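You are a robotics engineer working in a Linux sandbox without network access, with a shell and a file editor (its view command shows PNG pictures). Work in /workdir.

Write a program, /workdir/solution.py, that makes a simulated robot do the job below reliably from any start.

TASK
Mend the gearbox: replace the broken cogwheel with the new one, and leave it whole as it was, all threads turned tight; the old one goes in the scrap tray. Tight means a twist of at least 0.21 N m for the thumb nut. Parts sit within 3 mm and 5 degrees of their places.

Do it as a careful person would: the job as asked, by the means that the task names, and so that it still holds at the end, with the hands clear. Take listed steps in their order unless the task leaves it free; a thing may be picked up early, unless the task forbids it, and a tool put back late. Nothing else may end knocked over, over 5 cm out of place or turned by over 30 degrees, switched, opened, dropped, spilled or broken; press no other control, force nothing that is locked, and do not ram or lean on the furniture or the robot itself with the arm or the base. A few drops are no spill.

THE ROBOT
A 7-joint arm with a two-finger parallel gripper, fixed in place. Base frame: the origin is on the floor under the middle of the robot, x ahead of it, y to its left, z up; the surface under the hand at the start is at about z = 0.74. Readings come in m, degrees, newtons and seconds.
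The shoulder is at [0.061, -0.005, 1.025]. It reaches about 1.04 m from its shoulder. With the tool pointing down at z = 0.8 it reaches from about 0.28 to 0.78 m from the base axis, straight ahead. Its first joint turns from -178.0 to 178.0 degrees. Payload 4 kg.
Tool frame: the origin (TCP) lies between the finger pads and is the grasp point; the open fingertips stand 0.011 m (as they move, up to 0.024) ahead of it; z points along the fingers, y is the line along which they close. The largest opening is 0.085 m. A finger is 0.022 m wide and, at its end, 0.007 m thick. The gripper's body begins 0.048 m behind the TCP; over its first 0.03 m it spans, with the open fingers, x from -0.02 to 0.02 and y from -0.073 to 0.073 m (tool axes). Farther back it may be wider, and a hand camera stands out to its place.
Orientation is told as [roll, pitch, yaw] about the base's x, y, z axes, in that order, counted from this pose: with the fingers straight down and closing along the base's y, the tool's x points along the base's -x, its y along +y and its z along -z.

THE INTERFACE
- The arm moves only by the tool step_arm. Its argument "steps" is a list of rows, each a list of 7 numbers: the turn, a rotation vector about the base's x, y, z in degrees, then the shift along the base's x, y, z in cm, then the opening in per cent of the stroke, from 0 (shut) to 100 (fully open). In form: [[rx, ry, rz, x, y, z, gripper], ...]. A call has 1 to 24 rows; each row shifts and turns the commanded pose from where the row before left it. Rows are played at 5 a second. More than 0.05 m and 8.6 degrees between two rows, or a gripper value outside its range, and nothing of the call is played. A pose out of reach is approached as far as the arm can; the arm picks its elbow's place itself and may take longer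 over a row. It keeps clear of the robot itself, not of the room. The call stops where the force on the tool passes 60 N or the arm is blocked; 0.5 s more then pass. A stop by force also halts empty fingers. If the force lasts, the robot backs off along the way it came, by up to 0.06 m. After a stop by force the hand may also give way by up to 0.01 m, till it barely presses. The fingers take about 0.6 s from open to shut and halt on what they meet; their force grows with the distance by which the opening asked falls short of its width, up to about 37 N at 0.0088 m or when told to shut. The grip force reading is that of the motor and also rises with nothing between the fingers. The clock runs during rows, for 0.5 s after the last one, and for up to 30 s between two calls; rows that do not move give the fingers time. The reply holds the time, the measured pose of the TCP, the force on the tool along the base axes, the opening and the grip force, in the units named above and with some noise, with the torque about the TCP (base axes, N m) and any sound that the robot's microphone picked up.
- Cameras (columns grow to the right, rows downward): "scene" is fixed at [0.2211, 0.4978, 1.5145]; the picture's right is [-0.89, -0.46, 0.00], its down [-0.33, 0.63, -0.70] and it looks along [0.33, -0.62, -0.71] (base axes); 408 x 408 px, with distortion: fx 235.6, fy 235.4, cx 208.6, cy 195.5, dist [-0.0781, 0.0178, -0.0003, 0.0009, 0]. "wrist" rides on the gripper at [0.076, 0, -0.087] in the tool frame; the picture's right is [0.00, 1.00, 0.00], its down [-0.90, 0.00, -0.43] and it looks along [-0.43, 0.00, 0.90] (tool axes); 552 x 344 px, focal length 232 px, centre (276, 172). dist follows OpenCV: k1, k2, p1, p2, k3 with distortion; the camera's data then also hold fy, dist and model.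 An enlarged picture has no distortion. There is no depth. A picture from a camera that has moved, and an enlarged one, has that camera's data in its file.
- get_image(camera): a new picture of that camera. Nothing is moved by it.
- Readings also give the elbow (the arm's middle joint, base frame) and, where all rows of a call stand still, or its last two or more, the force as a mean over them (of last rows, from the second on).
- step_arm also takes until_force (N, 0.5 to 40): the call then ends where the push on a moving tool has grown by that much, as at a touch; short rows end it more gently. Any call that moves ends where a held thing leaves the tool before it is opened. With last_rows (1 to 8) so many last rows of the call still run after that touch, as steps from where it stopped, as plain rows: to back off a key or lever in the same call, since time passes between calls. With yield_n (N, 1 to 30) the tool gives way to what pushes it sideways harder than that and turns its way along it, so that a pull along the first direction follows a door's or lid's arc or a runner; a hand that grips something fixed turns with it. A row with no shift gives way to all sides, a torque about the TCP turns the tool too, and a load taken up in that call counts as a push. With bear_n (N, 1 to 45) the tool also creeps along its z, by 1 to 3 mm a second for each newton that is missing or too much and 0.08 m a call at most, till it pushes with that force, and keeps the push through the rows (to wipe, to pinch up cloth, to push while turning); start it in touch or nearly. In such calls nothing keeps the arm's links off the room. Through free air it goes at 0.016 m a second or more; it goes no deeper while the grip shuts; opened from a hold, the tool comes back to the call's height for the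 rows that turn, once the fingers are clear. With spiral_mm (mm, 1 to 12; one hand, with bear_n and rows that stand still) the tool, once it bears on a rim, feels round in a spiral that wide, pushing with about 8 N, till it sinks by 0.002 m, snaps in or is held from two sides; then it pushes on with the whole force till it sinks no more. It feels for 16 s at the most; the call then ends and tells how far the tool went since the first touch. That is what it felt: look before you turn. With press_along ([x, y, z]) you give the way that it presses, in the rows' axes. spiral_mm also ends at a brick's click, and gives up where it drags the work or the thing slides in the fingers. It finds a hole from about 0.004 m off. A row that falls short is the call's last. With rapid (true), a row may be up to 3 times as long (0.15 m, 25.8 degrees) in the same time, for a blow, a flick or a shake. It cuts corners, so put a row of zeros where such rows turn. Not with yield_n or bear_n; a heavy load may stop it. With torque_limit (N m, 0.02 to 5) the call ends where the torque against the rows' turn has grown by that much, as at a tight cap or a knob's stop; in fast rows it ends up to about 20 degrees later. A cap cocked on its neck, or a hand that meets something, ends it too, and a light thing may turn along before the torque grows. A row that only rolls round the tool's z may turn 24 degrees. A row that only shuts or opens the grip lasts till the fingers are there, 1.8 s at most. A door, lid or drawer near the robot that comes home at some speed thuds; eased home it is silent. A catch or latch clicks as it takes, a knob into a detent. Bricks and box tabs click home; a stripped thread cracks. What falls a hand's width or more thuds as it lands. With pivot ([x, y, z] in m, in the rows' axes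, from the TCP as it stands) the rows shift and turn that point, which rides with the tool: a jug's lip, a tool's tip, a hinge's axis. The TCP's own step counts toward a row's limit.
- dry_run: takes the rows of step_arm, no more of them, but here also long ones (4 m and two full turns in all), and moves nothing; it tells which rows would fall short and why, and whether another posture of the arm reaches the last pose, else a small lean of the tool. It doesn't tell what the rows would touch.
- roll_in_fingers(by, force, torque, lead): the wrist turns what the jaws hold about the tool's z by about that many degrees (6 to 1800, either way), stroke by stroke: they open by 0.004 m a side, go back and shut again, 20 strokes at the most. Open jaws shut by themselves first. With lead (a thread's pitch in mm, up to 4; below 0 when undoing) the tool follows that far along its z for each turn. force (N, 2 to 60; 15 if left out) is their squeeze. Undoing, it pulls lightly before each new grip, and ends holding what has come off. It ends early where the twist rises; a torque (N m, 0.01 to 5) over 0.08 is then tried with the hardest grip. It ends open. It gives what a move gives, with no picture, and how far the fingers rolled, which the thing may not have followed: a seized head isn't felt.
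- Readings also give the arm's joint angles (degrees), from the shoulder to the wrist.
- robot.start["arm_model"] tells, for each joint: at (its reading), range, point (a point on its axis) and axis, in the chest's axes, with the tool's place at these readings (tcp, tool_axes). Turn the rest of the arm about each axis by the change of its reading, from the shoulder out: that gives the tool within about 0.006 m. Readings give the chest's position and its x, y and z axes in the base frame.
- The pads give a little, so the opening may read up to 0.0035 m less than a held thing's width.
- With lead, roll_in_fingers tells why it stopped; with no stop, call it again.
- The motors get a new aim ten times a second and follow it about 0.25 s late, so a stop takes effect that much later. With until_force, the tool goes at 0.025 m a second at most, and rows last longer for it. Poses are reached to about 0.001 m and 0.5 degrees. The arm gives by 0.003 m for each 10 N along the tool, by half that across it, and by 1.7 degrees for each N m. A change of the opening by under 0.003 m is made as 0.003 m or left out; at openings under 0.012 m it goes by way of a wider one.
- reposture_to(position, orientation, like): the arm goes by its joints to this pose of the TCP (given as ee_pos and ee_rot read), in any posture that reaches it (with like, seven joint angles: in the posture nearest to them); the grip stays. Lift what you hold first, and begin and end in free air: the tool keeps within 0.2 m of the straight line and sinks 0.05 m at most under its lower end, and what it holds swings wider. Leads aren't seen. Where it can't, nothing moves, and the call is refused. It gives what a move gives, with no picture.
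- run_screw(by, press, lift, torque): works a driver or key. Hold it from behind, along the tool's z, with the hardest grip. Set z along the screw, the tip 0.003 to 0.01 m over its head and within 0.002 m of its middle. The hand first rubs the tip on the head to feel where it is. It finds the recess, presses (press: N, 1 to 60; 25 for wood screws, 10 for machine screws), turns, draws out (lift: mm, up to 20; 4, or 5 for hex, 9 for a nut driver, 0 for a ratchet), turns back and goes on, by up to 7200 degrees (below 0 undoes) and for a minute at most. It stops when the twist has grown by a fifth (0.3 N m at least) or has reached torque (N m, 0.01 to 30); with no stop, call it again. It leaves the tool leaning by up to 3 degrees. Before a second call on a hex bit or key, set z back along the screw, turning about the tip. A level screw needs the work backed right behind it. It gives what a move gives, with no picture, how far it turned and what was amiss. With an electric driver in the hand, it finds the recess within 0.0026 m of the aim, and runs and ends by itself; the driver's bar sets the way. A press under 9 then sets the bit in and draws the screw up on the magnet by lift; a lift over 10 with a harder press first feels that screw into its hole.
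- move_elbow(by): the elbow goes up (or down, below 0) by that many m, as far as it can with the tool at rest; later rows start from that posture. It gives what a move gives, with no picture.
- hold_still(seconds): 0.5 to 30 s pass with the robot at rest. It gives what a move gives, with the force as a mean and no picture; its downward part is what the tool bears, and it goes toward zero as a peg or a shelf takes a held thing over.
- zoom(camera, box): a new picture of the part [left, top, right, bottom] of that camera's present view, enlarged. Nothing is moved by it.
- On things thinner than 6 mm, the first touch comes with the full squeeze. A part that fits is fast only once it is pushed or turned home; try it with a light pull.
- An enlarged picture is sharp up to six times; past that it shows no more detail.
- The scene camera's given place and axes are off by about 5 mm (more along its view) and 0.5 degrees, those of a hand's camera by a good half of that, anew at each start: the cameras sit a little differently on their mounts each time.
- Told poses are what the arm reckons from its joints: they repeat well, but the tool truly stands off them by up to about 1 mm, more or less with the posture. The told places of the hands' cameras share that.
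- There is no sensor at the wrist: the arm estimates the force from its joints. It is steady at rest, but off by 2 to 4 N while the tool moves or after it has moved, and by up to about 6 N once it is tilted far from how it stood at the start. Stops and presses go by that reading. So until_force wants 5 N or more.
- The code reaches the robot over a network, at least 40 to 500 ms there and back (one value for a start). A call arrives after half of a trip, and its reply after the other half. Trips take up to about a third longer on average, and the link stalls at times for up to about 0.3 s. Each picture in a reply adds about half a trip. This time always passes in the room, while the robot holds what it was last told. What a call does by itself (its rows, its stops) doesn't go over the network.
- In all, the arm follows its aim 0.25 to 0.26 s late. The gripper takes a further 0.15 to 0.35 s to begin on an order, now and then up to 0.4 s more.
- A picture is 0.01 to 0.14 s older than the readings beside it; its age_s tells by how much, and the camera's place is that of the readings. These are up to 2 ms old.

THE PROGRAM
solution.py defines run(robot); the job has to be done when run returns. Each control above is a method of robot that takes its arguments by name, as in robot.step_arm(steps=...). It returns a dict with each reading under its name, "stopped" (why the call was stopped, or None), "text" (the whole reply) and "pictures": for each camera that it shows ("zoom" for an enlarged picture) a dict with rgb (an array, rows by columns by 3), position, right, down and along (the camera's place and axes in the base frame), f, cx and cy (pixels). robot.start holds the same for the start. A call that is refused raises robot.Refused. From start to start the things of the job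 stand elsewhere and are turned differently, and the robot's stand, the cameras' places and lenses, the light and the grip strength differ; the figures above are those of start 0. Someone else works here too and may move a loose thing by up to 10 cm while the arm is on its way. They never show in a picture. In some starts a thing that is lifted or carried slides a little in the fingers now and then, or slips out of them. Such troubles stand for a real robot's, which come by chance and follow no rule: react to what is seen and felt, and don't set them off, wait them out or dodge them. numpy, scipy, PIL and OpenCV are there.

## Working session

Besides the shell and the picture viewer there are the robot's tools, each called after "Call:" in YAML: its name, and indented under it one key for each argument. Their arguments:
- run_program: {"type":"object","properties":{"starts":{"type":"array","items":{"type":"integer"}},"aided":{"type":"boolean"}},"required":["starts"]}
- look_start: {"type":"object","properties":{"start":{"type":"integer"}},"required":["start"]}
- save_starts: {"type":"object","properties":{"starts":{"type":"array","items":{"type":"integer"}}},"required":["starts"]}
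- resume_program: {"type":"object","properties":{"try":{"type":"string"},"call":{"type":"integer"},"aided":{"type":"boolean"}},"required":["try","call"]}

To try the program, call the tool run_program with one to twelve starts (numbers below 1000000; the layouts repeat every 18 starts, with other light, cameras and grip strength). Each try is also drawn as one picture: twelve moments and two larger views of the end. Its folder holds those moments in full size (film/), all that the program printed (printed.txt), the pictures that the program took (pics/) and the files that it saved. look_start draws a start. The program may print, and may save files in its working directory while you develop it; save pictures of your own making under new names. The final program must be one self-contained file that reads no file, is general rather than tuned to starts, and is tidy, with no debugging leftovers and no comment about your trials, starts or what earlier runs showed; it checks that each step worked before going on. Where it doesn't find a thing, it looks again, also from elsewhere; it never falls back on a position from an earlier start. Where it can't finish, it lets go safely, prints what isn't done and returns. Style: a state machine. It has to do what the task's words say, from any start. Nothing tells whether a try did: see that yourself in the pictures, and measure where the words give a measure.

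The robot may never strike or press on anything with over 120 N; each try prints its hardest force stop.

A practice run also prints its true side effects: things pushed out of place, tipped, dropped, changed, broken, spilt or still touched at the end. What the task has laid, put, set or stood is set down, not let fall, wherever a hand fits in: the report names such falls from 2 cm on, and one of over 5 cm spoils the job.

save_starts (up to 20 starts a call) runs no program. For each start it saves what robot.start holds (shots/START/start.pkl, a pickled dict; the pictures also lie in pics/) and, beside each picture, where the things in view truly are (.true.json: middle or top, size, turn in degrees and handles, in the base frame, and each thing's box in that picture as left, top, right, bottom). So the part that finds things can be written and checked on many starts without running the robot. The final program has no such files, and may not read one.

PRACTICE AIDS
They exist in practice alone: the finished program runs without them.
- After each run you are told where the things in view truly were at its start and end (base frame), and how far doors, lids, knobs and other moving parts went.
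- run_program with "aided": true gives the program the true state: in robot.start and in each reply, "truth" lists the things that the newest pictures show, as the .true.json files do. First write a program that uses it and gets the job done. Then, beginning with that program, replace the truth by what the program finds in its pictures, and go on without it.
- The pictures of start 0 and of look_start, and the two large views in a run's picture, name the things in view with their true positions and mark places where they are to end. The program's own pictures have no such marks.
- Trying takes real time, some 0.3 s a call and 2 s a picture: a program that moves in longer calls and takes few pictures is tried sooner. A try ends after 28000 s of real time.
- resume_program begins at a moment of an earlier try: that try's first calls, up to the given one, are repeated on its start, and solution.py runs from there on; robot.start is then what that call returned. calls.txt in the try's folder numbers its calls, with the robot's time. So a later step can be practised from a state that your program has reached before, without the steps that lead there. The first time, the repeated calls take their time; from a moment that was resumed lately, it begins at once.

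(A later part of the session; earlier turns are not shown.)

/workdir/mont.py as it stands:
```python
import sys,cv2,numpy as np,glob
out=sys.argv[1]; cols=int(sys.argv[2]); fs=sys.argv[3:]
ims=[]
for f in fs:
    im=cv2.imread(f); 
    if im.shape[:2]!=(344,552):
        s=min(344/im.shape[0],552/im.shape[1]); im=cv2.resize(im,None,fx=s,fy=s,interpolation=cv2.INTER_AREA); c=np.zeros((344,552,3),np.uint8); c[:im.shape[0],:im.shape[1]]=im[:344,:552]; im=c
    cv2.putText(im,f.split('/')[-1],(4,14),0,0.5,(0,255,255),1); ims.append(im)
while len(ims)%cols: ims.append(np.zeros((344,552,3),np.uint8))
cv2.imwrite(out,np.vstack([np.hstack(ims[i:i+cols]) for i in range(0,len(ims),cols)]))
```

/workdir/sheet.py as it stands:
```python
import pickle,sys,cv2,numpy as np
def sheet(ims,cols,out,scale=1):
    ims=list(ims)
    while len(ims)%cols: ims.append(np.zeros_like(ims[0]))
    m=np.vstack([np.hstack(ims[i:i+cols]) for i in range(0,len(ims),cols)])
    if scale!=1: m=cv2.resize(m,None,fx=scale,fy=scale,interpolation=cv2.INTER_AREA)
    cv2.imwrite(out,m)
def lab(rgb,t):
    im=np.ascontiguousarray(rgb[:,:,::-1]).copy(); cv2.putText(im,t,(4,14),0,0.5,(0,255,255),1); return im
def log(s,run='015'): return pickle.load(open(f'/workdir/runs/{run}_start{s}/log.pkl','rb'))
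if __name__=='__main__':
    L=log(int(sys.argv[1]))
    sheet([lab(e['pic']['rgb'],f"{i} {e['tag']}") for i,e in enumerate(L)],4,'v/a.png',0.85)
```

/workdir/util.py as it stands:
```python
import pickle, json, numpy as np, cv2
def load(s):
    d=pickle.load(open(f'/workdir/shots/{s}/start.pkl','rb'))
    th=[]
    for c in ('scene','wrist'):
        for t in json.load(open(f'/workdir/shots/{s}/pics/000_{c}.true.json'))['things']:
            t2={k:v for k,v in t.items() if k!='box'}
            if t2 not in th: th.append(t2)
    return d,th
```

Call:
run_program:
  starts: [100,101,102,103,104,105,106,107]
  aided: true

```text
start 100: the program ran to its end; ended at 125 s after 85 calls; force stops 0; side effects: none; picture: runs/016_start100/film.png
truly, at the start (base frame, m): gearbox base middle [0.588, 0.158, 0.777], turned -163.0 degrees; pinion gear middle [0.638, 0.172, 0.789], turned -163.0 degrees; cogwheel middle [0.562, 0.493, 0.758], turned -42.0 degrees; output gear middle [0.529, 0.14, 0.782], turned -163.0 degrees; bearing bar middle [0.588, 0.158, 0.801], turned -163.0 degrees; thumb nut middle [0.698, 0.19, 0.813], turned -163.0 degrees; thumb nut middle [0.477, 0.125, 0.813], turned -163.0 degrees; hand wheel middle [0.638, 0.172, 0.818], turned -163.0 degrees; broken cogwheel middle [0.58, 0.155, 0.777], turned -163.0 degrees; scrap tray top [0.658, -0.12, 0.744], turned -90.0 degrees; yellow plug middle [0.515, -0.28, 0.747], turned -90.0 degrees; red plug middle [0.514, -0.33, 0.747], turned -90.0 degrees
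truly, at the end (base frame, m): gearbox base middle [0.588, 0.158, 0.777], turned -163.0 degrees; cogwheel middle [0.56, 0.494, 0.758], turned -42.0 degrees; output gear middle [0.529, 0.14, 0.782], turned -163.0 degrees; bearing bar middle [0.588, 0.158, 0.801], turned -163.0 degrees; thumb nut middle [0.698, 0.19, 0.813], turned -163.0 degrees; thumb nut middle [0.477, 0.125, 0.813], turned -163.0 degrees; hand wheel middle [0.485, 0.349, 0.748], turned -129.0 degrees; broken cogwheel middle [0.58, 0.155, 0.777], turned -163.0 degrees; scrap tray top [0.658, -0.12, 0.744], turned -90.0 degrees
 27.8 0.0428 ['stopped in row 1: the force on the tool changed by as much as was asked; the commanded pose now lies on the ro']
 52.3 0.0221 ['stopped in row 1: the force on the tool changed by as much as was asked; the commanded pose now lies on the ro']
SLID 65.3 hand wheel [ 39.  -35.1 132.3] [ 39.9 -34.7  16.9] 0 0.0
SLID 67.8 hand wheel [ 191.9 -103.6  131.6] [ 39.  -35.1 132.3] 0 0.0
SLID 70.1 hand wheel [ 38.9 -34.  131.6] [ 191.9 -103.6  131.6] 0 0.0
 73.7 0.0 ['stopped in row 1: the force on the tool changed by as much as was asked; the commanded pose now lies on the ro']
SLID 73.7 hand wheel [ 39.6 -34.9  16.9] [ 38.9 -34.  131.6] 0 0.0
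 99.9 0.0221 ['stopped in row 1: the force on the tool changed by as much as was asked; the commanded pose now lies on the ro']
 121.8 0.0428 ['stopped in row 1: the force on the tool changed by as much as was asked; the commanded pose now lies on the ro']
end 125.2

start 101: the program crashed; ended at 4 s after 2 calls; force stops 0; side effects: none; picture: runs/016_start101/film.png
truly, at the start (base frame, m): gearbox base middle [0.631, 0.057, 0.777], turned -99.0 degrees; pinion gear middle [0.639, 0.109, 0.789], turned -99.0 degrees; cogwheel middle [0.695, 0.377, 0.758], turned 66.0 degrees; output gear middle [0.622, -0.003, 0.782], turned -99.0 degrees; bearing bar middle [0.631, 0.057, 0.801], turned -99.0 degrees; thumb nut middle [0.648, 0.171, 0.813], turned -99.0 degrees; thumb nut middle [0.613, -0.056, 0.813], turned -99.0 degrees; hand wheel middle [0.639, 0.109, 0.818], turned -99.0 degrees; broken cogwheel middle [0.63, 0.049, 0.777], turned -99.0 degrees; scrap tray top [0.708, -0.22, 0.744], turned -90.0 degrees
truly, at the end (base frame, m): gearbox base middle [0.631, 0.057, 0.777], turned -99.0 degrees; pinion gear middle [0.639, 0.109, 0.789], turned -99.0 degrees; cogwheel middle [0.695, 0.377, 0.758], turned 66.0 degrees; output gear middle [0.622, -0.003, 0.782], turned -99.0 degrees; bearing bar middle [0.631, 0.057, 0.801], turned -99.0 degrees; thumb nut middle [0.648, 0.171, 0.813], turned -99.0 degrees; thumb nut middle [0.613, -0.056, 0.813], turned -99.0 degrees; hand wheel middle [0.639, 0.109, 0.818], turned -99.0 degrees; broken cogwheel middle [0.63, 0.049, 0.777], turned -99.0 degrees; scrap tray top [0.708, -0.22, 0.744], turned -90.0 degrees; leaflet middle [0.933, 0.002, 0.873], turned -104.0 degrees
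Traceback (most recent call last):
  File "solution.py", line 90, in run
    cg=np.array(known['cogwheel']['centre']); spot=min([np.array([x,y]) for x in (0.52,0.55,0.6) for y in np.arange(-0.2,0.45,0.03)],key=lambda q:-min(np.linalg.norm(q-cg[:2]),min(np.linalg.norm(q-at(s,0)[:2]) for s in np.linspace(-.13,.13,9))-0.02,np.linalg.norm(q-known['scrap tray']['centre'][:2])-0.05,0.13)+0.05*abs(q[1]-0.1))
                                                   ~~~^^^^^^^^^^^^^^^^^^^^^^^^^^^^^^^^^^^^^^^^^^^^^^^^^^^^^^^^^^^^^^^^^^^^^^^^^^^^^^^^^^^^^^^^^^^^^^^^^^^^^^^^^^^^^^^^^^^^^^^^^^^^^^^^^^^^^^^^^^^^^^^^^^^^^^^^^^^^^^^^^^^^^^^^^^^^^^^^^^^^^^^^^^^^^^^^^^^^^^^^^^^^^^^^^^^^^^^^^^^^^^^^^^^^^^^^^^^^^^^^^^^^^^^^^^^^^^^^^^^^^^^^^^^^^^^^^^^^^
  File "solution.py", line 90, in <lambda>
    cg=np.array(known['cogwheel']['centre']); spot=min([np.array([x,y]) for x in (0.52,0.55,0.6) for y in np.arange(-0.2,0.45,0.03)],key=lambda q:-min(np.linalg.norm(q-cg[:2]),min(np.linalg.norm(q-at(s,0)[:2]) for s in np.linspace(-.13,.13,9))-0.02,np.linalg.norm(q-known['scrap tray']['centre'][:2])-0.05,0.13)+0.05*abs(q[1]-0.1))
                                                                                                                                                                                                                                                                          ~~~~~^^^^^^^^^^^^^^
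KeyError: 'scrap tray'

start 102: the program ran to its end; ended at 113 s after 85 calls; force stops 0; side effects: none; picture: runs/016_start102/film.png
truly, at the start (base frame, m): gearbox base middle [0.564, 0.073, 0.777], turned -151.0 degrees; pinion gear middle [0.609, 0.099, 0.789], turned -151.0 degrees; cogwheel middle [0.642, 0.422, 0.758], turned 5.0 degrees; output gear middle [0.511, 0.043, 0.782], turned -151.0 degrees; bearing bar middle [0.564, 0.073, 0.801], turned -151.0 degrees; thumb nut middle [0.664, 0.13, 0.813], turned -151.0 degrees; thumb nut middle [0.464, 0.017, 0.813], turned -151.0 degrees; hand wheel middle [0.609, 0.099, 0.818], turned -151.0 degrees; broken cogwheel middle [0.557, 0.069, 0.777], turned -151.0 degrees; scrap tray top [0.658, -0.17, 0.744], turned -90.0 degrees
truly, at the end (base frame, m): gearbox base middle [0.564, 0.073, 0.777], turned -151.0 degrees; pinion gear middle [0.609, 0.099, 0.789], turned -151.0 degrees; cogwheel middle [0.645, 0.42, 0.758], turned 5.0 degrees; output gear middle [0.511, 0.043, 0.782], turned -151.0 degrees; bearing bar middle [0.564, 0.073, 0.801], turned -151.0 degrees; thumb nut middle [0.664, 0.13, 0.813], turned -151.0 degrees; thumb nut middle [0.464, 0.017, 0.813], turned -151.0 degrees; hand wheel middle [0.519, 0.221, 0.748], turned -151.0 degrees; broken cogwheel middle [0.557, 0.069, 0.777], turned -151.0 degrees; scrap tray top [0.658, -0.17, 0.744], turned -90.0 degrees; leaflet middle [0.849, 0.119, 0.873], turned -91.0 degrees; scrap tray middle [0.658, -0.17, 0.755], turned -90.0 degrees
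 17.4 0.0435 ['stopped in row 1: the force on the tool changed by as much as was asked; the commanded pose now lies on the ro']
 45.9 0.0219 ['stopped in row 1: the force on the tool changed by as much as was asked; the commanded pose now lies on the ro']
 65.8 0.0435 ['stopped in row 1: the force on the tool changed by as much as was asked; the commanded pose now lies on the ro']
 79.0 0.0219 ['out of reach, approached as far as the arm can: row 2 (row 2: joint 4 at its end (1 is at the shoulder); short']
 89.5 0.0219 ['stopped in row 1: the force on the tool changed by as much as was asked; the commanded pose now lies on the ro']
 110.3 0.0435 ['stopped in row 1: the force on the tool changed by as much as was asked; the commanded pose now lies on the ro']
end 113.4

start 103: the program ran to its end; ended at 128 s after 85 calls; force stops 0; side effects: none; picture: runs/016_start103/film.png
truly, at the start (base frame, m): gearbox base middle [0.551, 0.127, 0.777], turned -51.0 degrees; pinion gear middle [0.518, 0.168, 0.789], turned -51.0 degrees; cogwheel middle [0.582, 0.391, 0.758], turned 99.0 degrees; output gear middle [0.59, 0.08, 0.782], turned -51.0 degrees; bearing bar middle [0.551, 0.127, 0.801], turned -51.0 degrees; thumb nut middle [0.478, 0.217, 0.813], turned -51.0 degrees; thumb nut middle [0.624, 0.038, 0.813], turned -51.0 degrees; hand wheel middle [0.518, 0.168, 0.818], turned -51.0 degrees; broken cogwheel middle [0.556, 0.121, 0.777], turned -51.0 degrees; scrap tray top [0.658, -0.22, 0.744], turned -90.0 degrees; scrap tray middle [0.658, -0.22, 0.755], turned -90.0 degrees
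truly, at the end (base frame, m): gearbox base middle [0.551, 0.127, 0.777], turned -51.0 degrees; pinion gear middle [0.518, 0.168, 0.789], turned -51.0 degrees; cogwheel middle [0.582, 0.391, 0.758], turned 98.0 degrees; output gear middle [0.59, 0.08, 0.782], turned -51.0 degrees; bearing bar middle [0.551, 0.127, 0.801], turned -51.0 degrees; thumb nut middle [0.478, 0.217, 0.813], turned -51.0 degrees; hand wheel middle [0.521, -0.081, 0.748], turned -51.0 degrees; broken cogwheel middle [0.556, 0.121, 0.777], turned -51.0 degrees; scrap tray top [0.658, -0.22, 0.744], turned -90.0 degrees; scrap tray middle [0.658, -0.22, 0.755], turned -90.0 degrees; yellow plug middle [0.515, -0.38, 0.747], turned -90.0 degrees; red plug middle [0.514, -0.43, 0.747], turned -90.0 degrees; leaflet middle [0.914, -0.008, 0.873], turned -81.0 degrees
 29.0 0.0428 ['stopped in row 1: the force on the tool changed by as much as was asked; the commanded pose now lies on the ro']
 53.0 0.0216 ['stopped in row 1: the force on the tool changed by as much as was asked; the commanded pose now lies on the ro']
 76.8 0.0428 ['stopped in row 1: the force on the tool changed by as much as was asked; the commanded pose now lies on the ro']
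 100.4 0.0216 ['stopped in row 1: the force on the tool changed by as much as was asked; the commanded pose now lies on the ro']
 124.0 0.0428 ['stopped in row 1: the force on the tool changed by as much as was asked; the commanded pose now lies on the ro']
end 127.4

start 104: the program ran to its end; ended at 109 s after 85 calls; force stops 0; side effects: none; picture: runs/016_start104/film.png
truly, at the start (base frame, m): gearbox base middle [0.721, 0.099, 0.777], turned -82.0 degrees; pinion gear middle [0.714, 0.151, 0.789], turned -82.0 degrees; cogwheel middle [0.521, 0.327, 0.758], turned -36.0 degrees; output gear middle [0.73, 0.038, 0.782], turned -82.0 degrees; bearing bar middle [0.721, 0.099, 0.801], turned -82.0 degrees; thumb nut middle [0.704, 0.213, 0.813], turned -82.0 degrees; thumb nut middle [0.738, -0.015, 0.813], turned -82.0 degrees; hand wheel middle [0.714, 0.151, 0.818], turned -82.0 degrees; broken cogwheel middle [0.722, 0.091, 0.777], turned -82.0 degrees; scrap tray top [0.611, -0.151, 0.744], turned -179.0 degrees
truly, at the end (base frame, m): gearbox base middle [0.721, 0.099, 0.777], turned -82.0 degrees; pinion gear middle [0.713, 0.15, 0.789], turned -82.0 degrees; cogwheel middle [0.521, 0.328, 0.758], turned -36.0 degrees; output gear middle [0.73, 0.038, 0.782], turned -82.0 degrees; bearing bar middle [0.721, 0.099, 0.801], turned -82.0 degrees; thumb nut middle [0.738, -0.015, 0.813], turned -82.0 degrees; hand wheel middle [0.52, 0.099, 0.748], turned -86.0 degrees; broken cogwheel middle [0.722, 0.091, 0.777], turned -82.0 degrees; scrap tray top [0.611, -0.151, 0.744], turned -179.0 degrees; scrap tray middle [0.611, -0.151, 0.755], turned -179.0 degrees; leaflet middle [0.928, 0.029, 0.873], turned -88.0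 degrees
 19.7 0.0432 ['stopped in row 1: the force on the tool changed by as much as was asked; the commanded pose now lies on the ro']
 41.9 0.0219 ['stopped in row 1: the force on the tool changed by as much as was asked; the commanded pose now lies on the ro']
SLID 59.3 hand wheel [ 0.2  1.  16. ] [-0.3 -0.6 17.3] 0 0.0429
 62.8 0.0429 ['stopped in row 1: the force on the tool changed by as much as was asked; the commanded pose now lies on the ro']
 84.8 0.0219 ['stopped in row 1: the force on the tool changed by as much as was asked; the commanded pose now lies on the ro']
 106.0 0.0429 ['stopped in row 1: the force on the tool changed by as much as was asked; the commanded pose now lies on the ro']
end 109.2

start 105: the program crashed; ended at 5 s after 2 calls; force stops 0; side effects: none; picture: runs/016_start105/film.png
truly, at the start (base frame, m): gearbox base middle [0.613, -0.006, 0.777], turned -18.0 degrees; pinion gear middle [0.563, 0.01, 0.789], turned -18.0 degrees; cogwheel middle [0.524, 0.307, 0.758], turned 124.0 degrees; output gear middle [0.671, -0.025, 0.782], turned -18.0 degrees; bearing bar middle [0.613, -0.006, 0.801], turned -18.0 degrees; thumb nut middle [0.503, 0.029, 0.813], turned -18.0 degrees; thumb nut middle [0.722, -0.042, 0.813], turned -18.0 degrees; hand wheel middle [0.563, 0.01, 0.818], turned -18.0 degrees; broken cogwheel middle [0.621, -0.009, 0.777], turned -18.0 degrees; scrap tray top [0.708, -0.27, 0.744], turned -90.0 degrees
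truly, at the end (base frame, m): gearbox base middle [0.613, -0.006, 0.777], turned -18.0 degrees; pinion gear middle [0.563, 0.01, 0.789], turned -18.0 degrees; cogwheel middle [0.524, 0.307, 0.758], turned 124.0 degrees; output gear middle [0.671, -0.025, 0.782], turned -18.0 degrees; bearing bar middle [0.613, -0.006, 0.801], turned -18.0 degrees; thumb nut middle [0.503, 0.029, 0.813], turned -18.0 degrees; thumb nut middle [0.722, -0.042, 0.813], turned -18.0 degrees; hand wheel middle [0.563, 0.01, 0.818], turned -18.0 degrees; broken cogwheel middle [0.621, -0.009, 0.777], turned -18.0 degrees; scrap tray top [0.708, -0.27, 0.744], turned -90.0 degrees
Traceback (most recent call last):
  File "solution.py", line 90, in run
    cg=np.array(known['cogwheel']['centre']); spot=min([np.array([x,y]) for x in (0.52,0.55,0.6) for y in np.arange(-0.2,0.45,0.03)],key=lambda q:-min(np.linalg.norm(q-cg[:2]),min(np.linalg.norm(q-at(s,0)[:2]) for s in np.linspace(-.13,.13,9))-0.02,np.linalg.norm(q-known['scrap tray']['centre'][:2])-0.05,0.13)+0.05*abs(q[1]-0.1))
                                                   ~~~^^^^^^^^^^^^^^^^^^^^^^^^^^^^^^^^^^^^^^^^^^^^^^^^^^^^^^^^^^^^^^^^^^^^^^^^^^^^^^^^^^^^^^^^^^^^^^^^^^^^^^^^^^^^^^^^^^^^^^^^^^^^^^^^^^^^^^^^^^^^^^^^^^^^^^^^^^^^^^^^^^^^^^^^^^^^^^^^^^^^^^^^^^^^^^^^^^^^^^^^^^^^^^^^^^^^^^^^^^^^^^^^^^^^^^^^^^^^^^^^^^^^^^^^^^^^^^^^^^^^^^^^^^^^^^^^^^^^^
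  File "solution.py", line 90, in <lambda>
    cg=np.array(known['cogwheel']['centre']); spot=min([np.array([x,y]) for x in (0.52,0.55,0.6) for y in np.arange(-0.2,0.45,0.03)],key=lambda q:-min(np.linalg.norm(q-cg[:2]),min(np.linalg.norm(q-at(s,0)[:2]) for s in np.linspace(-.13,.13,9))-0.02,np.linalg.norm(q-known['scrap tray']['centre'][:2])-0.05,0.13)+0.05*abs(q[1]-0.1))
                                                                                                                                                                                                                                                                          ~~~~~^^^^^^^^^^^^^^
KeyError: 'scrap tray'

start 106: the program ran to its end; ended at 87 s after 85 calls; force stops 0; side effects: none; picture: runs/016_start106/film.png
truly, at the start (base frame, m): gearbox base middle [0.628, 0.121, 0.777], turned -98.0 degrees; pinion gear middle [0.635, 0.173, 0.789], turned -98.0 degrees; cogwheel middle [0.593, 0.391, 0.758], turned 139.0 degrees; output gear middle [0.619, 0.061, 0.782], turned -98.0 degrees; bearing bar middle [0.628, 0.121, 0.801], turned -98.0 degrees; thumb nut middle [0.644, 0.235, 0.813], turned -98.0 degrees; thumb nut middle [0.611, 0.007, 0.813], turned -98.0 degrees; hand wheel middle [0.635, 0.173, 0.818], turned -98.0 degrees; broken cogwheel middle [0.627, 0.113, 0.777], turned -98.0 degrees; scrap tray top [0.658, -0.17, 0.744], turned -90.0 degrees; scrap tray middle [0.658, -0.17, 0.755], turned -90.0 degrees; leaflet middle [0.843, 0.124, 0.873], turned -91.0 degrees
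truly, at the end (base frame, m): gearbox base middle [0.628, 0.121, 0.777], turned -98.0 degrees; pinion gear middle [0.635, 0.173, 0.789], turned -97.0 degrees; cogwheel middle [0.592, 0.392, 0.758], turned 139.0 degrees; output gear middle [0.619, 0.061, 0.782], turned -98.0 degrees; bearing bar middle [0.628, 0.121, 0.801], turned -98.0 degrees; thumb nut middle [0.644, 0.235, 0.813], turned -98.0 degrees; thumb nut middle [0.611, 0.007, 0.813], turned -98.0 degrees; hand wheel middle [0.52, 0.281, 0.748], turned -97.0 degrees; broken cogwheel middle [0.627, 0.113, 0.777], turned -98.0 degrees; scrap tray top [0.658, -0.17, 0.744], turned -90.0 degrees; leaflet middle [0.843, 0.124, 0.873], turned -91.0 degrees
 16.1 0.0432 ['stopped in row 1: the force on the tool changed by as much as was asked; the commanded pose now lies on the ro']
 32.7 0.022 ['stopped in row 1: the force on the tool changed by as much as was asked; the commanded pose now lies on the ro']
 49.1 0.0432 ['stopped in row 1: the force on the tool changed by as much as was asked; the commanded pose now lies on the ro']
 66.0 0.022 ['stopped in row 1: the force on the tool changed by as much as was asked; the commanded pose now lies on the ro']
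 84.9 0.0432 ['stopped in row 1: the force on the tool changed by as much as was asked; the commanded pose now lies on the ro']
end 87.4

start 107: the program crashed; ended at 5 s after 2 calls; force stops 0; side effects: none; picture: runs/016_start107/film.png
truly, at the start (base frame, m): gearbox base middle [0.684, 0.027, 0.777], turned -75.0 degrees; pinion gear middle [0.67, 0.078, 0.789], turned -75.0 degrees; cogwheel middle [0.652, 0.314, 0.758], turned 14.0 degrees; output gear middle [0.699, -0.032, 0.782], turned -75.0 degrees; bearing bar middle [0.684, 0.027, 0.801], turned -75.0 degrees; thumb nut middle [0.654, 0.139, 0.813], turned -75.0 degrees; thumb nut middle [0.713, -0.084, 0.813], turned -75.0 degrees; hand wheel middle [0.67, 0.078, 0.818], turned -75.0 degrees; broken cogwheel middle [0.686, 0.019, 0.777], turned -75.0 degrees; scrap tray top [0.808, -0.22, 0.744], turned -90.0 degrees
truly, at the end (base frame, m): gearbox base middle [0.684, 0.027, 0.777], turned -75.0 degrees; pinion gear middle [0.67, 0.078, 0.789], turned -75.0 degrees; cogwheel middle [0.652, 0.314, 0.758], turned 14.0 degrees; output gear middle [0.699, -0.032, 0.782], turned -75.0 degrees; bearing bar middle [0.684, 0.027, 0.801], turned -75.0 degrees; thumb nut middle [0.654, 0.139, 0.813], turned -75.0 degrees; hand wheel middle [0.67, 0.078, 0.818], turned -75.0 degrees; broken cogwheel middle [0.686, 0.019, 0.777], turned -75.0 degrees; scrap tray top [0.808, -0.22, 0.744], turned -90.0 degrees
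Traceback (most recent call last):
  File "solution.py", line 90, in run
    cg=np.array(known['cogwheel']['centre']); spot=min([np.array([x,y]) for x in (0.52,0.55,0.6) for y in np.arange(-0.2,0.45,0.03)],key=lambda q:-min(np.linalg.norm(q-cg[:2]),min(np.linalg.norm(q-at(s,0)[:2]) for s in np.linspace(-.13,.13,9))-0.02,np.linalg.norm(q-known['scrap tray']['centre'][:2])-0.05,0.13)+0.05*abs(q[1]-0.1))
                                                   ~~~^^^^^^^^^^^^^^^^^^^^^^^^^^^^^^^^^^^^^^^^^^^^^^^^^^^^^^^^^^^^^^^^^^^^^^^^^^^^^^^^^^^^^^^^^^^^^^^^^^^^^^^^^^^^^^^^^^^^^^^^^^^^^^^^^^^^^^^^^^^^^^^^^^^^^^^^^^^^^^^^^^^^^^^^^^^^^^^^^^^^^^^^^^^^^^^^^^^^^^^^^^^^^^^^^^^^^^^^^^^^^^^^^^^^^^^^^^^^^^^^^^^^^^^^^^^^^^^^^^^^^^^^^^^^^^^^^^^^^
  File "solution.py", line 90, in <lambda>
    cg=np.array(known['cogwheel']['centre']); spot=min([np.array([x,y]) for x in (0.52,0.55,0.6) for y in np.arange(-0.2,0.45,0.03)],key=lambda q:-min(np.linalg.norm(q-cg[:2]),min(np.linalg.norm(q-at(s,0)[:2]) for s in np.linspace(-.13,.13,9))-0.02,np.linalg.norm(q-known['scrap tray']['centre'][:2])-0.05,0.13)+0.05*abs(q[1]-0.1))
                                                                                                                                                                                                                                                                          ~~~~~^^^^^^^^^^^^^^
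KeyError: 'scrap tray'
```

```bash
cd /workdir && python3 - <<'E'
from util import *
for s in range(18):
    d,th=load(s)
    g=lambda n:[t for t in th if t['name']==n and 'centre' in t]
    b=g('gearbox base')[0]; l=g('leaflet'); c=g('cogwheel'); tr=[t for t in th if t['name']=='scrap tray']
    u=np.array([np.cos(np.radians(b['yaw'])),np.sin(np.radians(b['yaw']))])
    def dl(p):
        if not l: return None
        L=l[0]; lu=np.array([np.cos(np.radians(L['yaw'])),np.sin(np.radians(L['yaw']))]); lv=np.array([-lu[1],lu[0]]); q=np.array(p[:2])-L['centre'][:2]
        return round(float(np.hypot(max(abs(q@lu)-.21,0),max(abs(q@lv)-.0965,0))),3)
    out=[]
    for k in (-.115,.115):
        p=np.array(b['centre'][:2])+k*u; out.append((round(float(np.hypot(*p)),3),dl(p)))
    tp=(tr[0].get('centre') or tr[0].get('top'))[:2] if tr else [0,0]
    cp=c[0]['centre'][:2] if c else [0,0]
    print(s,b['centre'][:2],b['yaw'],out,'cog',cp,round(float(np.hypot(*cp)),3),dl(cp),'tray',tp,round(float(np.hypot(*tp)),3),dl(tp),'chest',d['chest position'],d['ee_pos'])
print(d['arm_model'])
E
```

```text
0 [0.534, 0.016] -110.0 [(0.587, None), (0.503, None)] cog [0.624, 0.259] 0.676 None tray [0.658, -0.22] 0.694 None chest [-0.0001, -0.0, 1.025] [0.4556, -0.0634, 1.0883]
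1 [0.628, 0.011] -75.0 [(0.611, None), (0.665, None)] cog [0.538, 0.36] 0.647 None tray [0.708, -0.27] 0.758 None chest [-0.0, 0.0001, 1.0248] [0.334, 0.3153, 1.0463]
2 [0.678, -0.038] -85.0 [(0.672, None), (0.705, None)] cog [0.59, 0.225] 0.631 None tray [0.758, -0.32] 0.823 None chest [0.0, 0.0, 1.0247] [0.3841, 0.254, 1.0113]
3 [0.704, 0.166] -107.0 [(0.788, None), (0.673, None)] cog [0.531, 0.411] 0.671 None tray [0.708, -0.17] 0.728 None chest [0.0001, -0.0, 1.0249] [0.4617, -0.0124, 1.0331]
4 [0.631, -0.059] -125.0 [(0.698, None), (0.585, None)] cog [0.614, 0.322] 0.693 None tray [0.758, -0.32] 0.823 None chest [-0.0, -0.0, 1.0248] [0.3289, -0.3882, 1.0246]
5 [0.58, -0.206] -73.0 [(0.555, None), (0.69, None)] cog [0.668, 0.106] 0.676 None tray [0.758, -0.32] 0.823 None chest [-0.0001, 0.0, 1.0249] [0.3007, -0.351, 1.0332]
6 [0.555, -0.008] -78.0 [(0.541, None), (0.591, None)] cog [0.716, 0.167] 0.735 None tray [0.708, -0.27] 0.758 None chest [0.0002, -0.0001, 1.0247] [0.5181, -0.0637, 1.0289]
7 [0.582, 0.103] -130.0 [(0.683, 0.083), (0.508, 0.222)] cog [0.623, 0.338] 0.709 0.124 tray [0.658, -0.17] 0.68 0.139 chest [0.0, 0.0001, 1.025] [0.4782, 0.2587, 1.0052]
8 [0.686, -0.003] -72.0 [(0.659, None), (0.73, None)] cog [0.561, 0.254] 0.616 None tray [0.758, -0.27] 0.805 None chest [-0.0, -0.0002, 1.0247] [0.4775, -0.2597, 1.0278]
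9 [0.62, 0.039] -53.0 [(0.566, None), (0.691, None)] cog [0.568, 0.319] 0.651 None tray [0.658, -0.22] 0.694 None chest [0.0, 0.0, 1.0248] [0.3511, 0.2965, 1.0996]
10 [0.588, 0.158] -163.0 [(0.724, None), (0.494, None)] cog [0.562, 0.493] 0.748 None tray [0.658, -0.12] 0.669 None chest [0.0001, 0.0, 1.0247] [0.521, 0.1557, 1.0852]
11 [0.631, 0.057] -99.0 [(0.671, None), (0.616, None)] cog [0.695, 0.377] 0.791 None tray [0.708, -0.22] 0.741 None chest [-0.0002, -0.0, 1.0248] [0.4999, -0.2255, 1.0468]
12 [0.564, 0.073] -151.0 [(0.677, None), (0.464, None)] cog [0.642, 0.422] 0.768 None tray [0.658, -0.17] 0.68 None chest [-0.0, -0.0002, 1.0247] [0.3963, -0.2005, 1.0995]
13 [0.551, 0.127] -51.0 [(0.525, None), (0.625, None)] cog [0.582, 0.391] 0.701 None tray [0.658, -0.22] 0.694 None chest [0.0001, -0.0, 1.025] [0.4495, 0.0967, 1.1061]
14 [0.721, 0.099] -82.0 [(0.736, None), (0.737, None)] cog [0.521, 0.327] 0.615 None tray [0.611, -0.151] 0.629 None chest [0.0001, 0.0, 1.0248] [0.401, 0.2246, 1.0761]
15 [0.613, -0.006] -18.0 [(0.504, None), (0.724, None)] cog [0.524, 0.307] 0.607 None tray [0.708, -0.27] 0.758 None chest [0.0, 0.0001, 1.0248] [0.4719, -0.2699, 1.0422]
16 [0.628, 0.121] -98.0 [(0.686, None), (0.612, None)] cog [0.593, 0.391] 0.71 None tray [0.658, -0.17] 0.68 None chest [0.0001, 0.0001, 1.0249] [0.4536, 0.282, 1.0303]
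17 [0.684, 0.027] -75.0 [(0.669, None), (0.719, None)] cog [0.652, 0.314] 0.724 None tray [0.808, -0.22] 0.837 None chest [-0.0002, 0.0001, 1.0246] [0.4298, 0.0724, 1.1023]
{'at': [-41.82, 26.14, -81.51, 85.13, 25.85, 90.56, 141.49], 'range': [[-175.0, 175.0], [-126.0, 126.0], [-175.0, 175.0], [2.0, 145.0], [-175.0, 175.0], [-117.0, 117.0], [-175.0, 175.0]], 'point': [[0.06, 0.0, -0.1284], [0.0564, -0.004, 0.0], [0.1212, -0.0706, 0.1889], [0.1867, -0.1279, 0.3805], [0.3464, 0.0061, 0.3857], [0.4293, 0.0721, 0.3869], [0.4294, 0.0724, 0.2194]], 'axis': [[0.0, 0.0, 1.0], [0.6668, 0.7452, 0.0], [-0.3283, 0.2938, -0.8977], [-0.5633, 0.702, 0.4357], [-0.7834, -0.6215, -0.0114], [-0.6215, 0.7834, -0.0002], [-0.0015, -0.0009, 1.0]], 'slides': [False, False, False, False, False, False, False], 'tcp': [0.4296, 0.0725, 0.0774], 'tool_axes': [[-1.0, 0.0015, -0.0015], [0.0015, 1.0, 0.0009], [0.0015, 0.0009, -1.0]]}
```

```bash
cd /workdir && cat > kin.py <<'E'
from util import *
from scipy.spatial.transform import Rotation as Rot
from scipy.optimize import least_squares
R0=np.diag([-1.,1.,-1.])
d,_=load(17); M=d['arm_model']; chest=np.array(d['chest position'])
at=np.array(M['at']); P=np.array(M['point']); A=np.array(M['axis']); rg=np.array(M['range'])
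def fk(q,pts=False):
    R=np.eye(3); t=np.zeros(3); o=[]
    for i in range(7):
        o.append(R@P[i]+t+chest)
        r=Rot.from_rotvec(A[i]/np.linalg.norm(A[i])*(q[i]-at[i]),degrees=True).as_matrix()
        t=R@(P[i]-r@P[i])+t; R=R@r
    if pts: return np.array(o)
    return R@M['tcp']+t+chest, R@np.array(M['tool_axes']).T
def maxr(z,lean=0,j4=2):
    def f(x):
        p,R=fk([0,x[0],0,j4,0,x[1],0]); return [p[2]-z,R[0,2]-np.sin(np.radians(lean))]
    x=least_squares(f,[70,90]).x; return fk([0,x[0],0,j4,0,x[1],0])[0][0],x
if __name__=='__main__':
    print(fk([0,0,0,0,0,0,0],True).round(3),fk([0]*7)[0])
    for z in (0.76,0.79,0.81,0.83,0.85,0.87,0.9,0.95,1.05):
        print(z,[ (l,round(maxr(z,l)[0],3)) for l in (0,5,10,15)],[round(maxr(z,0,j)[0],3) for j in (5,10,15,20,30)],maxr(z)[1].round())
E
python3 kin.py; grep -n "out of reach" -r runs/015_start3/printed.txt runs/015_start5/printed.txt runs/016_start102/printed.txt; cat runs/016_start102/calls.txt | sed -n 55,64p | cut -c1-400
```

```text
[[ 6.000e-02  0.000e+00  8.960e-01]
 [ 6.000e-02 -5.000e-03  1.025e+00]
 [ 6.000e-02 -1.200e-02  1.235e+00]
 [ 6.000e-02 -5.000e-03  1.445e+00]
 [ 6.000e-02  1.000e-03  1.654e+00]
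 [ 6.000e-02  1.000e-03  1.760e+00]
 [ 6.000e-02  1.000e-03  1.927e+00]] [5.98126541e-02 1.45017788e-03 2.06927086e+00]
0.76 [(0, np.float64(0.793)), (5, np.float64(0.821)), (10, np.float64(0.847)), (15, np.float64(0.874))] [np.float64(0.793), np.float64(0.791), np.float64(0.787), np.float64(0.783), np.float64(0.769)] [86. 92.]
0.79 [(0, np.float64(0.791)), (5, np.float64(0.818)), (10, np.float64(0.845)), (15, np.float64(0.872))] [np.float64(0.79), np.float64(0.788), np.float64(0.785), np.float64(0.78), np.float64(0.766)] [83. 95.]
0.81 [(0, np.float64(0.789)), (5, np.float64(0.816)), (10, np.float64(0.843)), (15, np.float64(0.87))] [np.float64(0.788), np.float64(0.786), np.float64(0.783), np.float64(0.778), np.float64(0.764)] [82. 96.]
0.83 [(0, np.float64(0.786)), (5, np.float64(0.813)), (10, np.float64(0.84)), (15, np.float64(0.867))] [np.float64(0.785), np.float64(0.783), np.float64(0.78), np.float64(0.775), np.float64(0.761)] [80. 98.]
0.85 [(0, np.float64(0.782)), (5, np.float64(0.81)), (10, np.float64(0.837)), (15, np.float64(0.864))] [np.float64(0.782), np.float64(0.78), np.float64(0.776), np.float64(0.771), np.float64(0.758)] [79. 99.]
0.87 [(0, np.float64(0.778)), (5, np.float64(0.806)), (10, np.float64(0.833)), (15, np.float64(0.861))] [np.float64(0.778), np.float64(0.776), np.float64(0.772), np.float64(0.767), np.float64(0.753)] [ 77. 101.]
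0.9 [(0, np.float64(0.771)), (5, np.float64(0.798)), (10, np.float64(0.826)), (15, np.float64(0.854))] [np.float64(0.771), np.float64(0.768), np.float64(0.765), np.float64(0.76), np.float64(0.746)] [ 75. 103.]
0.95 [(0, np.float64(0.756)), (5, np.float64(0.784)), (10, np.float64(0.812)), (15, np.float64(0.84))] [np.float64(0.756), np.float64(0.754), np.float64(0.75), np.float64(0.745), np.float64(0.73)] [ 71. 107.]
1.05 [(0, np.float64(0.714)), (5, np.float64(0.742)), (10, np.float64(0.77)), (15, np.float64(0.8))] [np.float64(0.713), np.float64(0.711), np.float64(0.707), np.float64(0.702), np.float64(0.687)] [ 62. 116.]
runs/015_start3/printed.txt:6: 46.1 ['out of reach, approached as far as the arm can: row 7 (row 7: joint 4 at its end (1 is at the shoulder); short']
runs/015_start5/printed.txt:9: 57.3 ['out of reach, approached as far as the arm can: row 8 (row 8: joint 4 at its end (1 is at the shoulder); short']
runs/016_start102/printed.txt:4: 79.0 0.0219 ['out of reach, approached as far as the arm can: row 2 (row 2: joint 4 at its end (1 is at the shoulder); short']
55 75.5 s step_arm
56 75.6 s get_image
57 77.2 s step_arm
58 79.0 s step_arm
59 79.2 s get_image
60 82.5 s step_arm
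61 82.7 s get_image
62 86.0 s step_arm
63 86.2 s get_image
64 88.4 s step_arm
```

```bash
mkdir -p /workdir/src && cd /workdir && cat > src/a_head.py <<'E'
import cv2
import numpy as np
from scipy import ndimage
from scipy.optimize import least_squares
from scipy.spatial.transform import Rotation

MM = 0.001
TABLE = 0.740
DOWN = np.diag([-1.0, 1.0, -1.0])
CAMERA_IN_TOOL = np.array([0.076, 0.0, -0.087])


def turn(vector):
    return Rotation.from_rotvec(vector, degrees=True).as_matrix()


def spin(yaw):
    return turn([0.0, 0.0, yaw])


def attitude(reading):
    return Rotation.from_euler('xyz', reading['ee_rot'], degrees=True).as_matrix() @ DOWN


def tip_ahead(width):
    """How far the fingertips stand ahead of the TCP at this opening."""
    return np.sqrt(0.05706 ** 2 - (width / 2 - 0.005) ** 2) - 0.032
E
cat > vis0.py <<'E'
exec(open('/workdir/src/a_head.py').read())
def ring(r,z,at=0,side=0,n=48):
    a=np.arange(n)*2*np.pi/n; c,s=np.cos(a),np.sin(a)
    return np.c_[(at+r*c)*MM,r*s*MM,np.full(n,z*MM),c,s,np.full(n,side)]
def box(l,w,z,side=0,step=6,corner=4):
    out=[]
    for sg in (1,-1):
        for x in np.linspace(-l/2+corner,l/2-corner,int(l/step)): out.append([x*MM,sg*w/2*MM,z*MM,0,sg,side])
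        for y in np.linspace(-w/2+corner,w/2-corner,int(w/step)): out.append([sg*l/2*MM,y*MM,z*MM,sg,0,side])
    return np.array(out)
class View:
    def __init__(s,pic,reading,mount=np.zeros(6)):
        s.rgb=pic['rgb'].astype(np.float32)/255; s.f=pic['f']; s.c=np.array([pic['cx'],pic['cy']])
        s.told=np.array(pic['position']); s.told_axes=np.array([pic['right'],pic['down'],pic['along']])
        s.R=attitude(reading); s.tcp=np.array(reading['ee_pos']); s.width=reading['width']; s.set(mount)
        s.soft=cv2.GaussianBlur(s.rgb,(0,0),0.8)
    def set(s,m):
        s.pos=s.told+s.R@m[:3]*MM; s.axes=s.told_axes@turn(s.R@m[3:]).T
    def project(s,P):
        q=(P-s.pos)@s.axes.T; return s.c+s.f*q[...,:2]/np.maximum(q[...,2:],1e-3)
    def plan(s,img,c,z,half,res,yaw=0):
        n=int(round(half/res)); g=np.arange(-n,n+1)*res; X,Y=np.meshgrid(g,g)
        P=np.dstack([X,Y,0*X])@spin(yaw).T+[c[0],c[1],z]; uv=s.project(P).astype(np.float32)
        return cv2.remap(img,uv[...,0],uv[...,1],cv2.INTER_CUBIC)
E
python3 - <<'E'
exec(open('/workdir/vis0.py').read())
from sheet import *
for s in (1,3,10):
    L=log(s)
    for i in (4,6,16):
        e=L[i]; R=attitude(e); p=e['pic']
        print(s,i,np.round(R.T@(np.array(p['position'])-e['ee_pos'])*1000,2),np.round(R.T@p['along'],4),np.round(R.T@p['right'],4),p['f'],p['cx'],p['cy'],p['position'],e['ee_pos'],e['ee_rot'],p['age_s'])
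from util import load
for s in range(0,18,3):
    d,_=load(s); p=d['pictures']['wrist']; R=attitude(d); print(np.round(R.T@(np.array(p['position'])-d['ee_pos'])*1000,2),np.round(R.T@p['along'],4),np.round(R.T@p['right'],4),p['f'],p['cx'],p['cy'],p['rgb'].shape,p.keys())
E
```

```text
1 4 [ 76.35   0.09 -86.54] [-0.4296  0.001   0.903 ] [ 6.e-04  1.e+00 -8.e-04] 231.5 276.0 172.0 [0.6085 0.0852 1.0061] [0.6279, 0.0112, 0.9197] [-0.3, -0.1, -74.9] 0.102
1 6 [ 76.45   0.15 -86.53] [-4.296e-01  6.000e-04  9.031e-01] [2.4000e-03 1.0001e+00 6.0000e-04] 231.5 276.0 172.0 [0.702  0.0302 1.0061] [0.6279, 0.0108, 0.9197] [-0.1, -0.1, -165.1] 0.099
1 16 [ 76.97   0.26 -86.37] [-0.4311 -0.001   0.9022] [8.0e-04 1.0e+00 1.5e-03] 1108.5 275.8 121.3 [0.6177 0.048  0.9567] [0.5982, 0.1223, 0.8702] [0.0, 0.1, 104.9] 0.093
3 4 [ 76.66  -0.49 -86.3 ] [-4.300e-01 -9.000e-04  9.028e-01] [0.0016 0.9999 0.0017] 231.5 276.0 172.0 [0.7257 0.2395 1.0063] [0.7039, 0.166, 0.92] [0.1, 0.0, -107.0] 0.018
3 6 [ 76.25   0.41 -86.8 ] [-0.4319 -0.0011  0.9019] [0.0014 1.     0.0018] 231.5 276.0 172.0 [0.7764 0.1439 1.0064] [0.7036, 0.1666, 0.9196] [-0.1, 0.0, 163.1] 0.042
3 16 [ 76.44  -0.63 -86.5 ] [-0.4291 -0.0017  0.9032] [0.0014 1.     0.0024] 1072.0 229.7 178.7 [0.7497 0.3419 0.9555] [0.728, 0.2686, 0.869] [0.3, 0.0, -107.3] 0.033
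10 4 [ 76.15  -0.59 -86.57] [-4.304e-01  8.000e-04  9.027e-01] [-2.0e-04  1.0e+00 -1.1e-03] 231.5 276.0 172.0 [0.5649 0.2309 1.0068] [0.5877, 0.1584, 0.9201] [0.1, 0.1, -73.1] 0.021
10 6 [ 75.93   0.27 -86.57] [-4.303e-01  3.000e-04  9.027e-01] [-0.e+00  1.e+00 -4.e-04] 231.5 276.0 172.0 [0.6604 0.1806 1.0067] [0.5875, 0.1583, 0.9204] [0.1, -0.2, -162.9] 0.048
10 16 [ 75.82  -0.46 -86.43] [-4.297e-01  7.000e-04  9.030e-01] [ 4.e-04  1.e+00 -6.e-04] 1103.7 277.9 126.0 [0.7698 0.2135 0.9563] [0.6972, 0.1911, 0.87] [0.0, -0.1, -163.2] 0.046
[ 76.    0.2 -86.6] [-0.4296 -0.001   0.903 ] [-0.0025  1.      0.    ] 231.5 276.0 172.0 (344, 552, 3) dict_keys(['position', 'right', 'down', 'along', 'f', 'cx', 'cy', 'age_s', 'rgb'])
[ 76.65  -0.13 -86.43] [-0.429   0.002   0.9033] [ 9.0e-04  1.0e+00 -1.8e-03] 231.5 276.0 172.0 (344, 552, 3) dict_keys(['position', 'right', 'down', 'along', 'f', 'cx', 'cy', 'age_s', 'rgb'])
[ 76.9   0.  -86.4] [-0.4314 -0.0016  0.9022] [-1.8e-03  1.0e+00  9.0e-04] 231.5 276.0 172.0 (344, 552, 3) dict_keys(['position', 'right', 'down', 'along', 'f', 'cx', 'cy', 'age_s', 'rgb'])
[ 76.4   -0.27 -86.5 ] [-4.314e-01 -7.000e-04  9.022e-01] [-3.e-04  1.e+00  5.e-04] 231.5 276.0 172.0 (344, 552, 3) dict_keys(['position', 'right', 'down', 'along', 'f', 'cx', 'cy', 'age_s', 'rgb'])
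[ 76.     0.32 -86.4 ] [-4.283e-01  8.000e-04  9.036e-01] [ 1.1e-03  1.0e+00 -4.0e-04] 231.5 276.0 172.0 (344, 552, 3) dict_keys(['position', 'right', 'down', 'along', 'f', 'cx', 'cy', 'age_s', 'rgb'])
[ 76.1   0.  -86.6] [-4.298e-01 -5.000e-04  9.029e-01] [-3.e-04  1.e+00  4.e-04] 231.5 276.0 172.0 (344, 552, 3) dict_keys(['position', 'right', 'down', 'along', 'f', 'cx', 'cy', 'age_s', 'rgb'])
```

```bash
cd /workdir && ls runs/008_start0/pics/*.png | wc -l && python3 mont.py v/a.png 4 $(ls runs/008_start0/pics/*.png | head -28) && python3 -c "
import cv2; im=cv2.imread('v/a.png'); cv2.imwrite('v/a.png',cv2.resize(im,None,fx=.8,fy=.8,interpolation=cv2.INTER_AREA))"; ls runs/008_start0/pics | head -8; cat runs/008_start0/pics/$(ls runs/008_start0/pics | grep json | head -1)
```

```text
29
128_wrist.json
128_wrist.png
131_wrist.json
131_wrist.png
132_zoom.json
132_zoom.png
133_zoom.json
133_zoom.png
{"position": [0.5269, -0.1267, 0.9346], "right": [0.9525, 0.3047, -0.0017], "down": [0.2756, -0.859, 0.4315], "along": [0.13, -0.4114, -0.9022], "f": 231.5, "cx": 276.0, "cy": 172.0, "age_s": 0.029}
```

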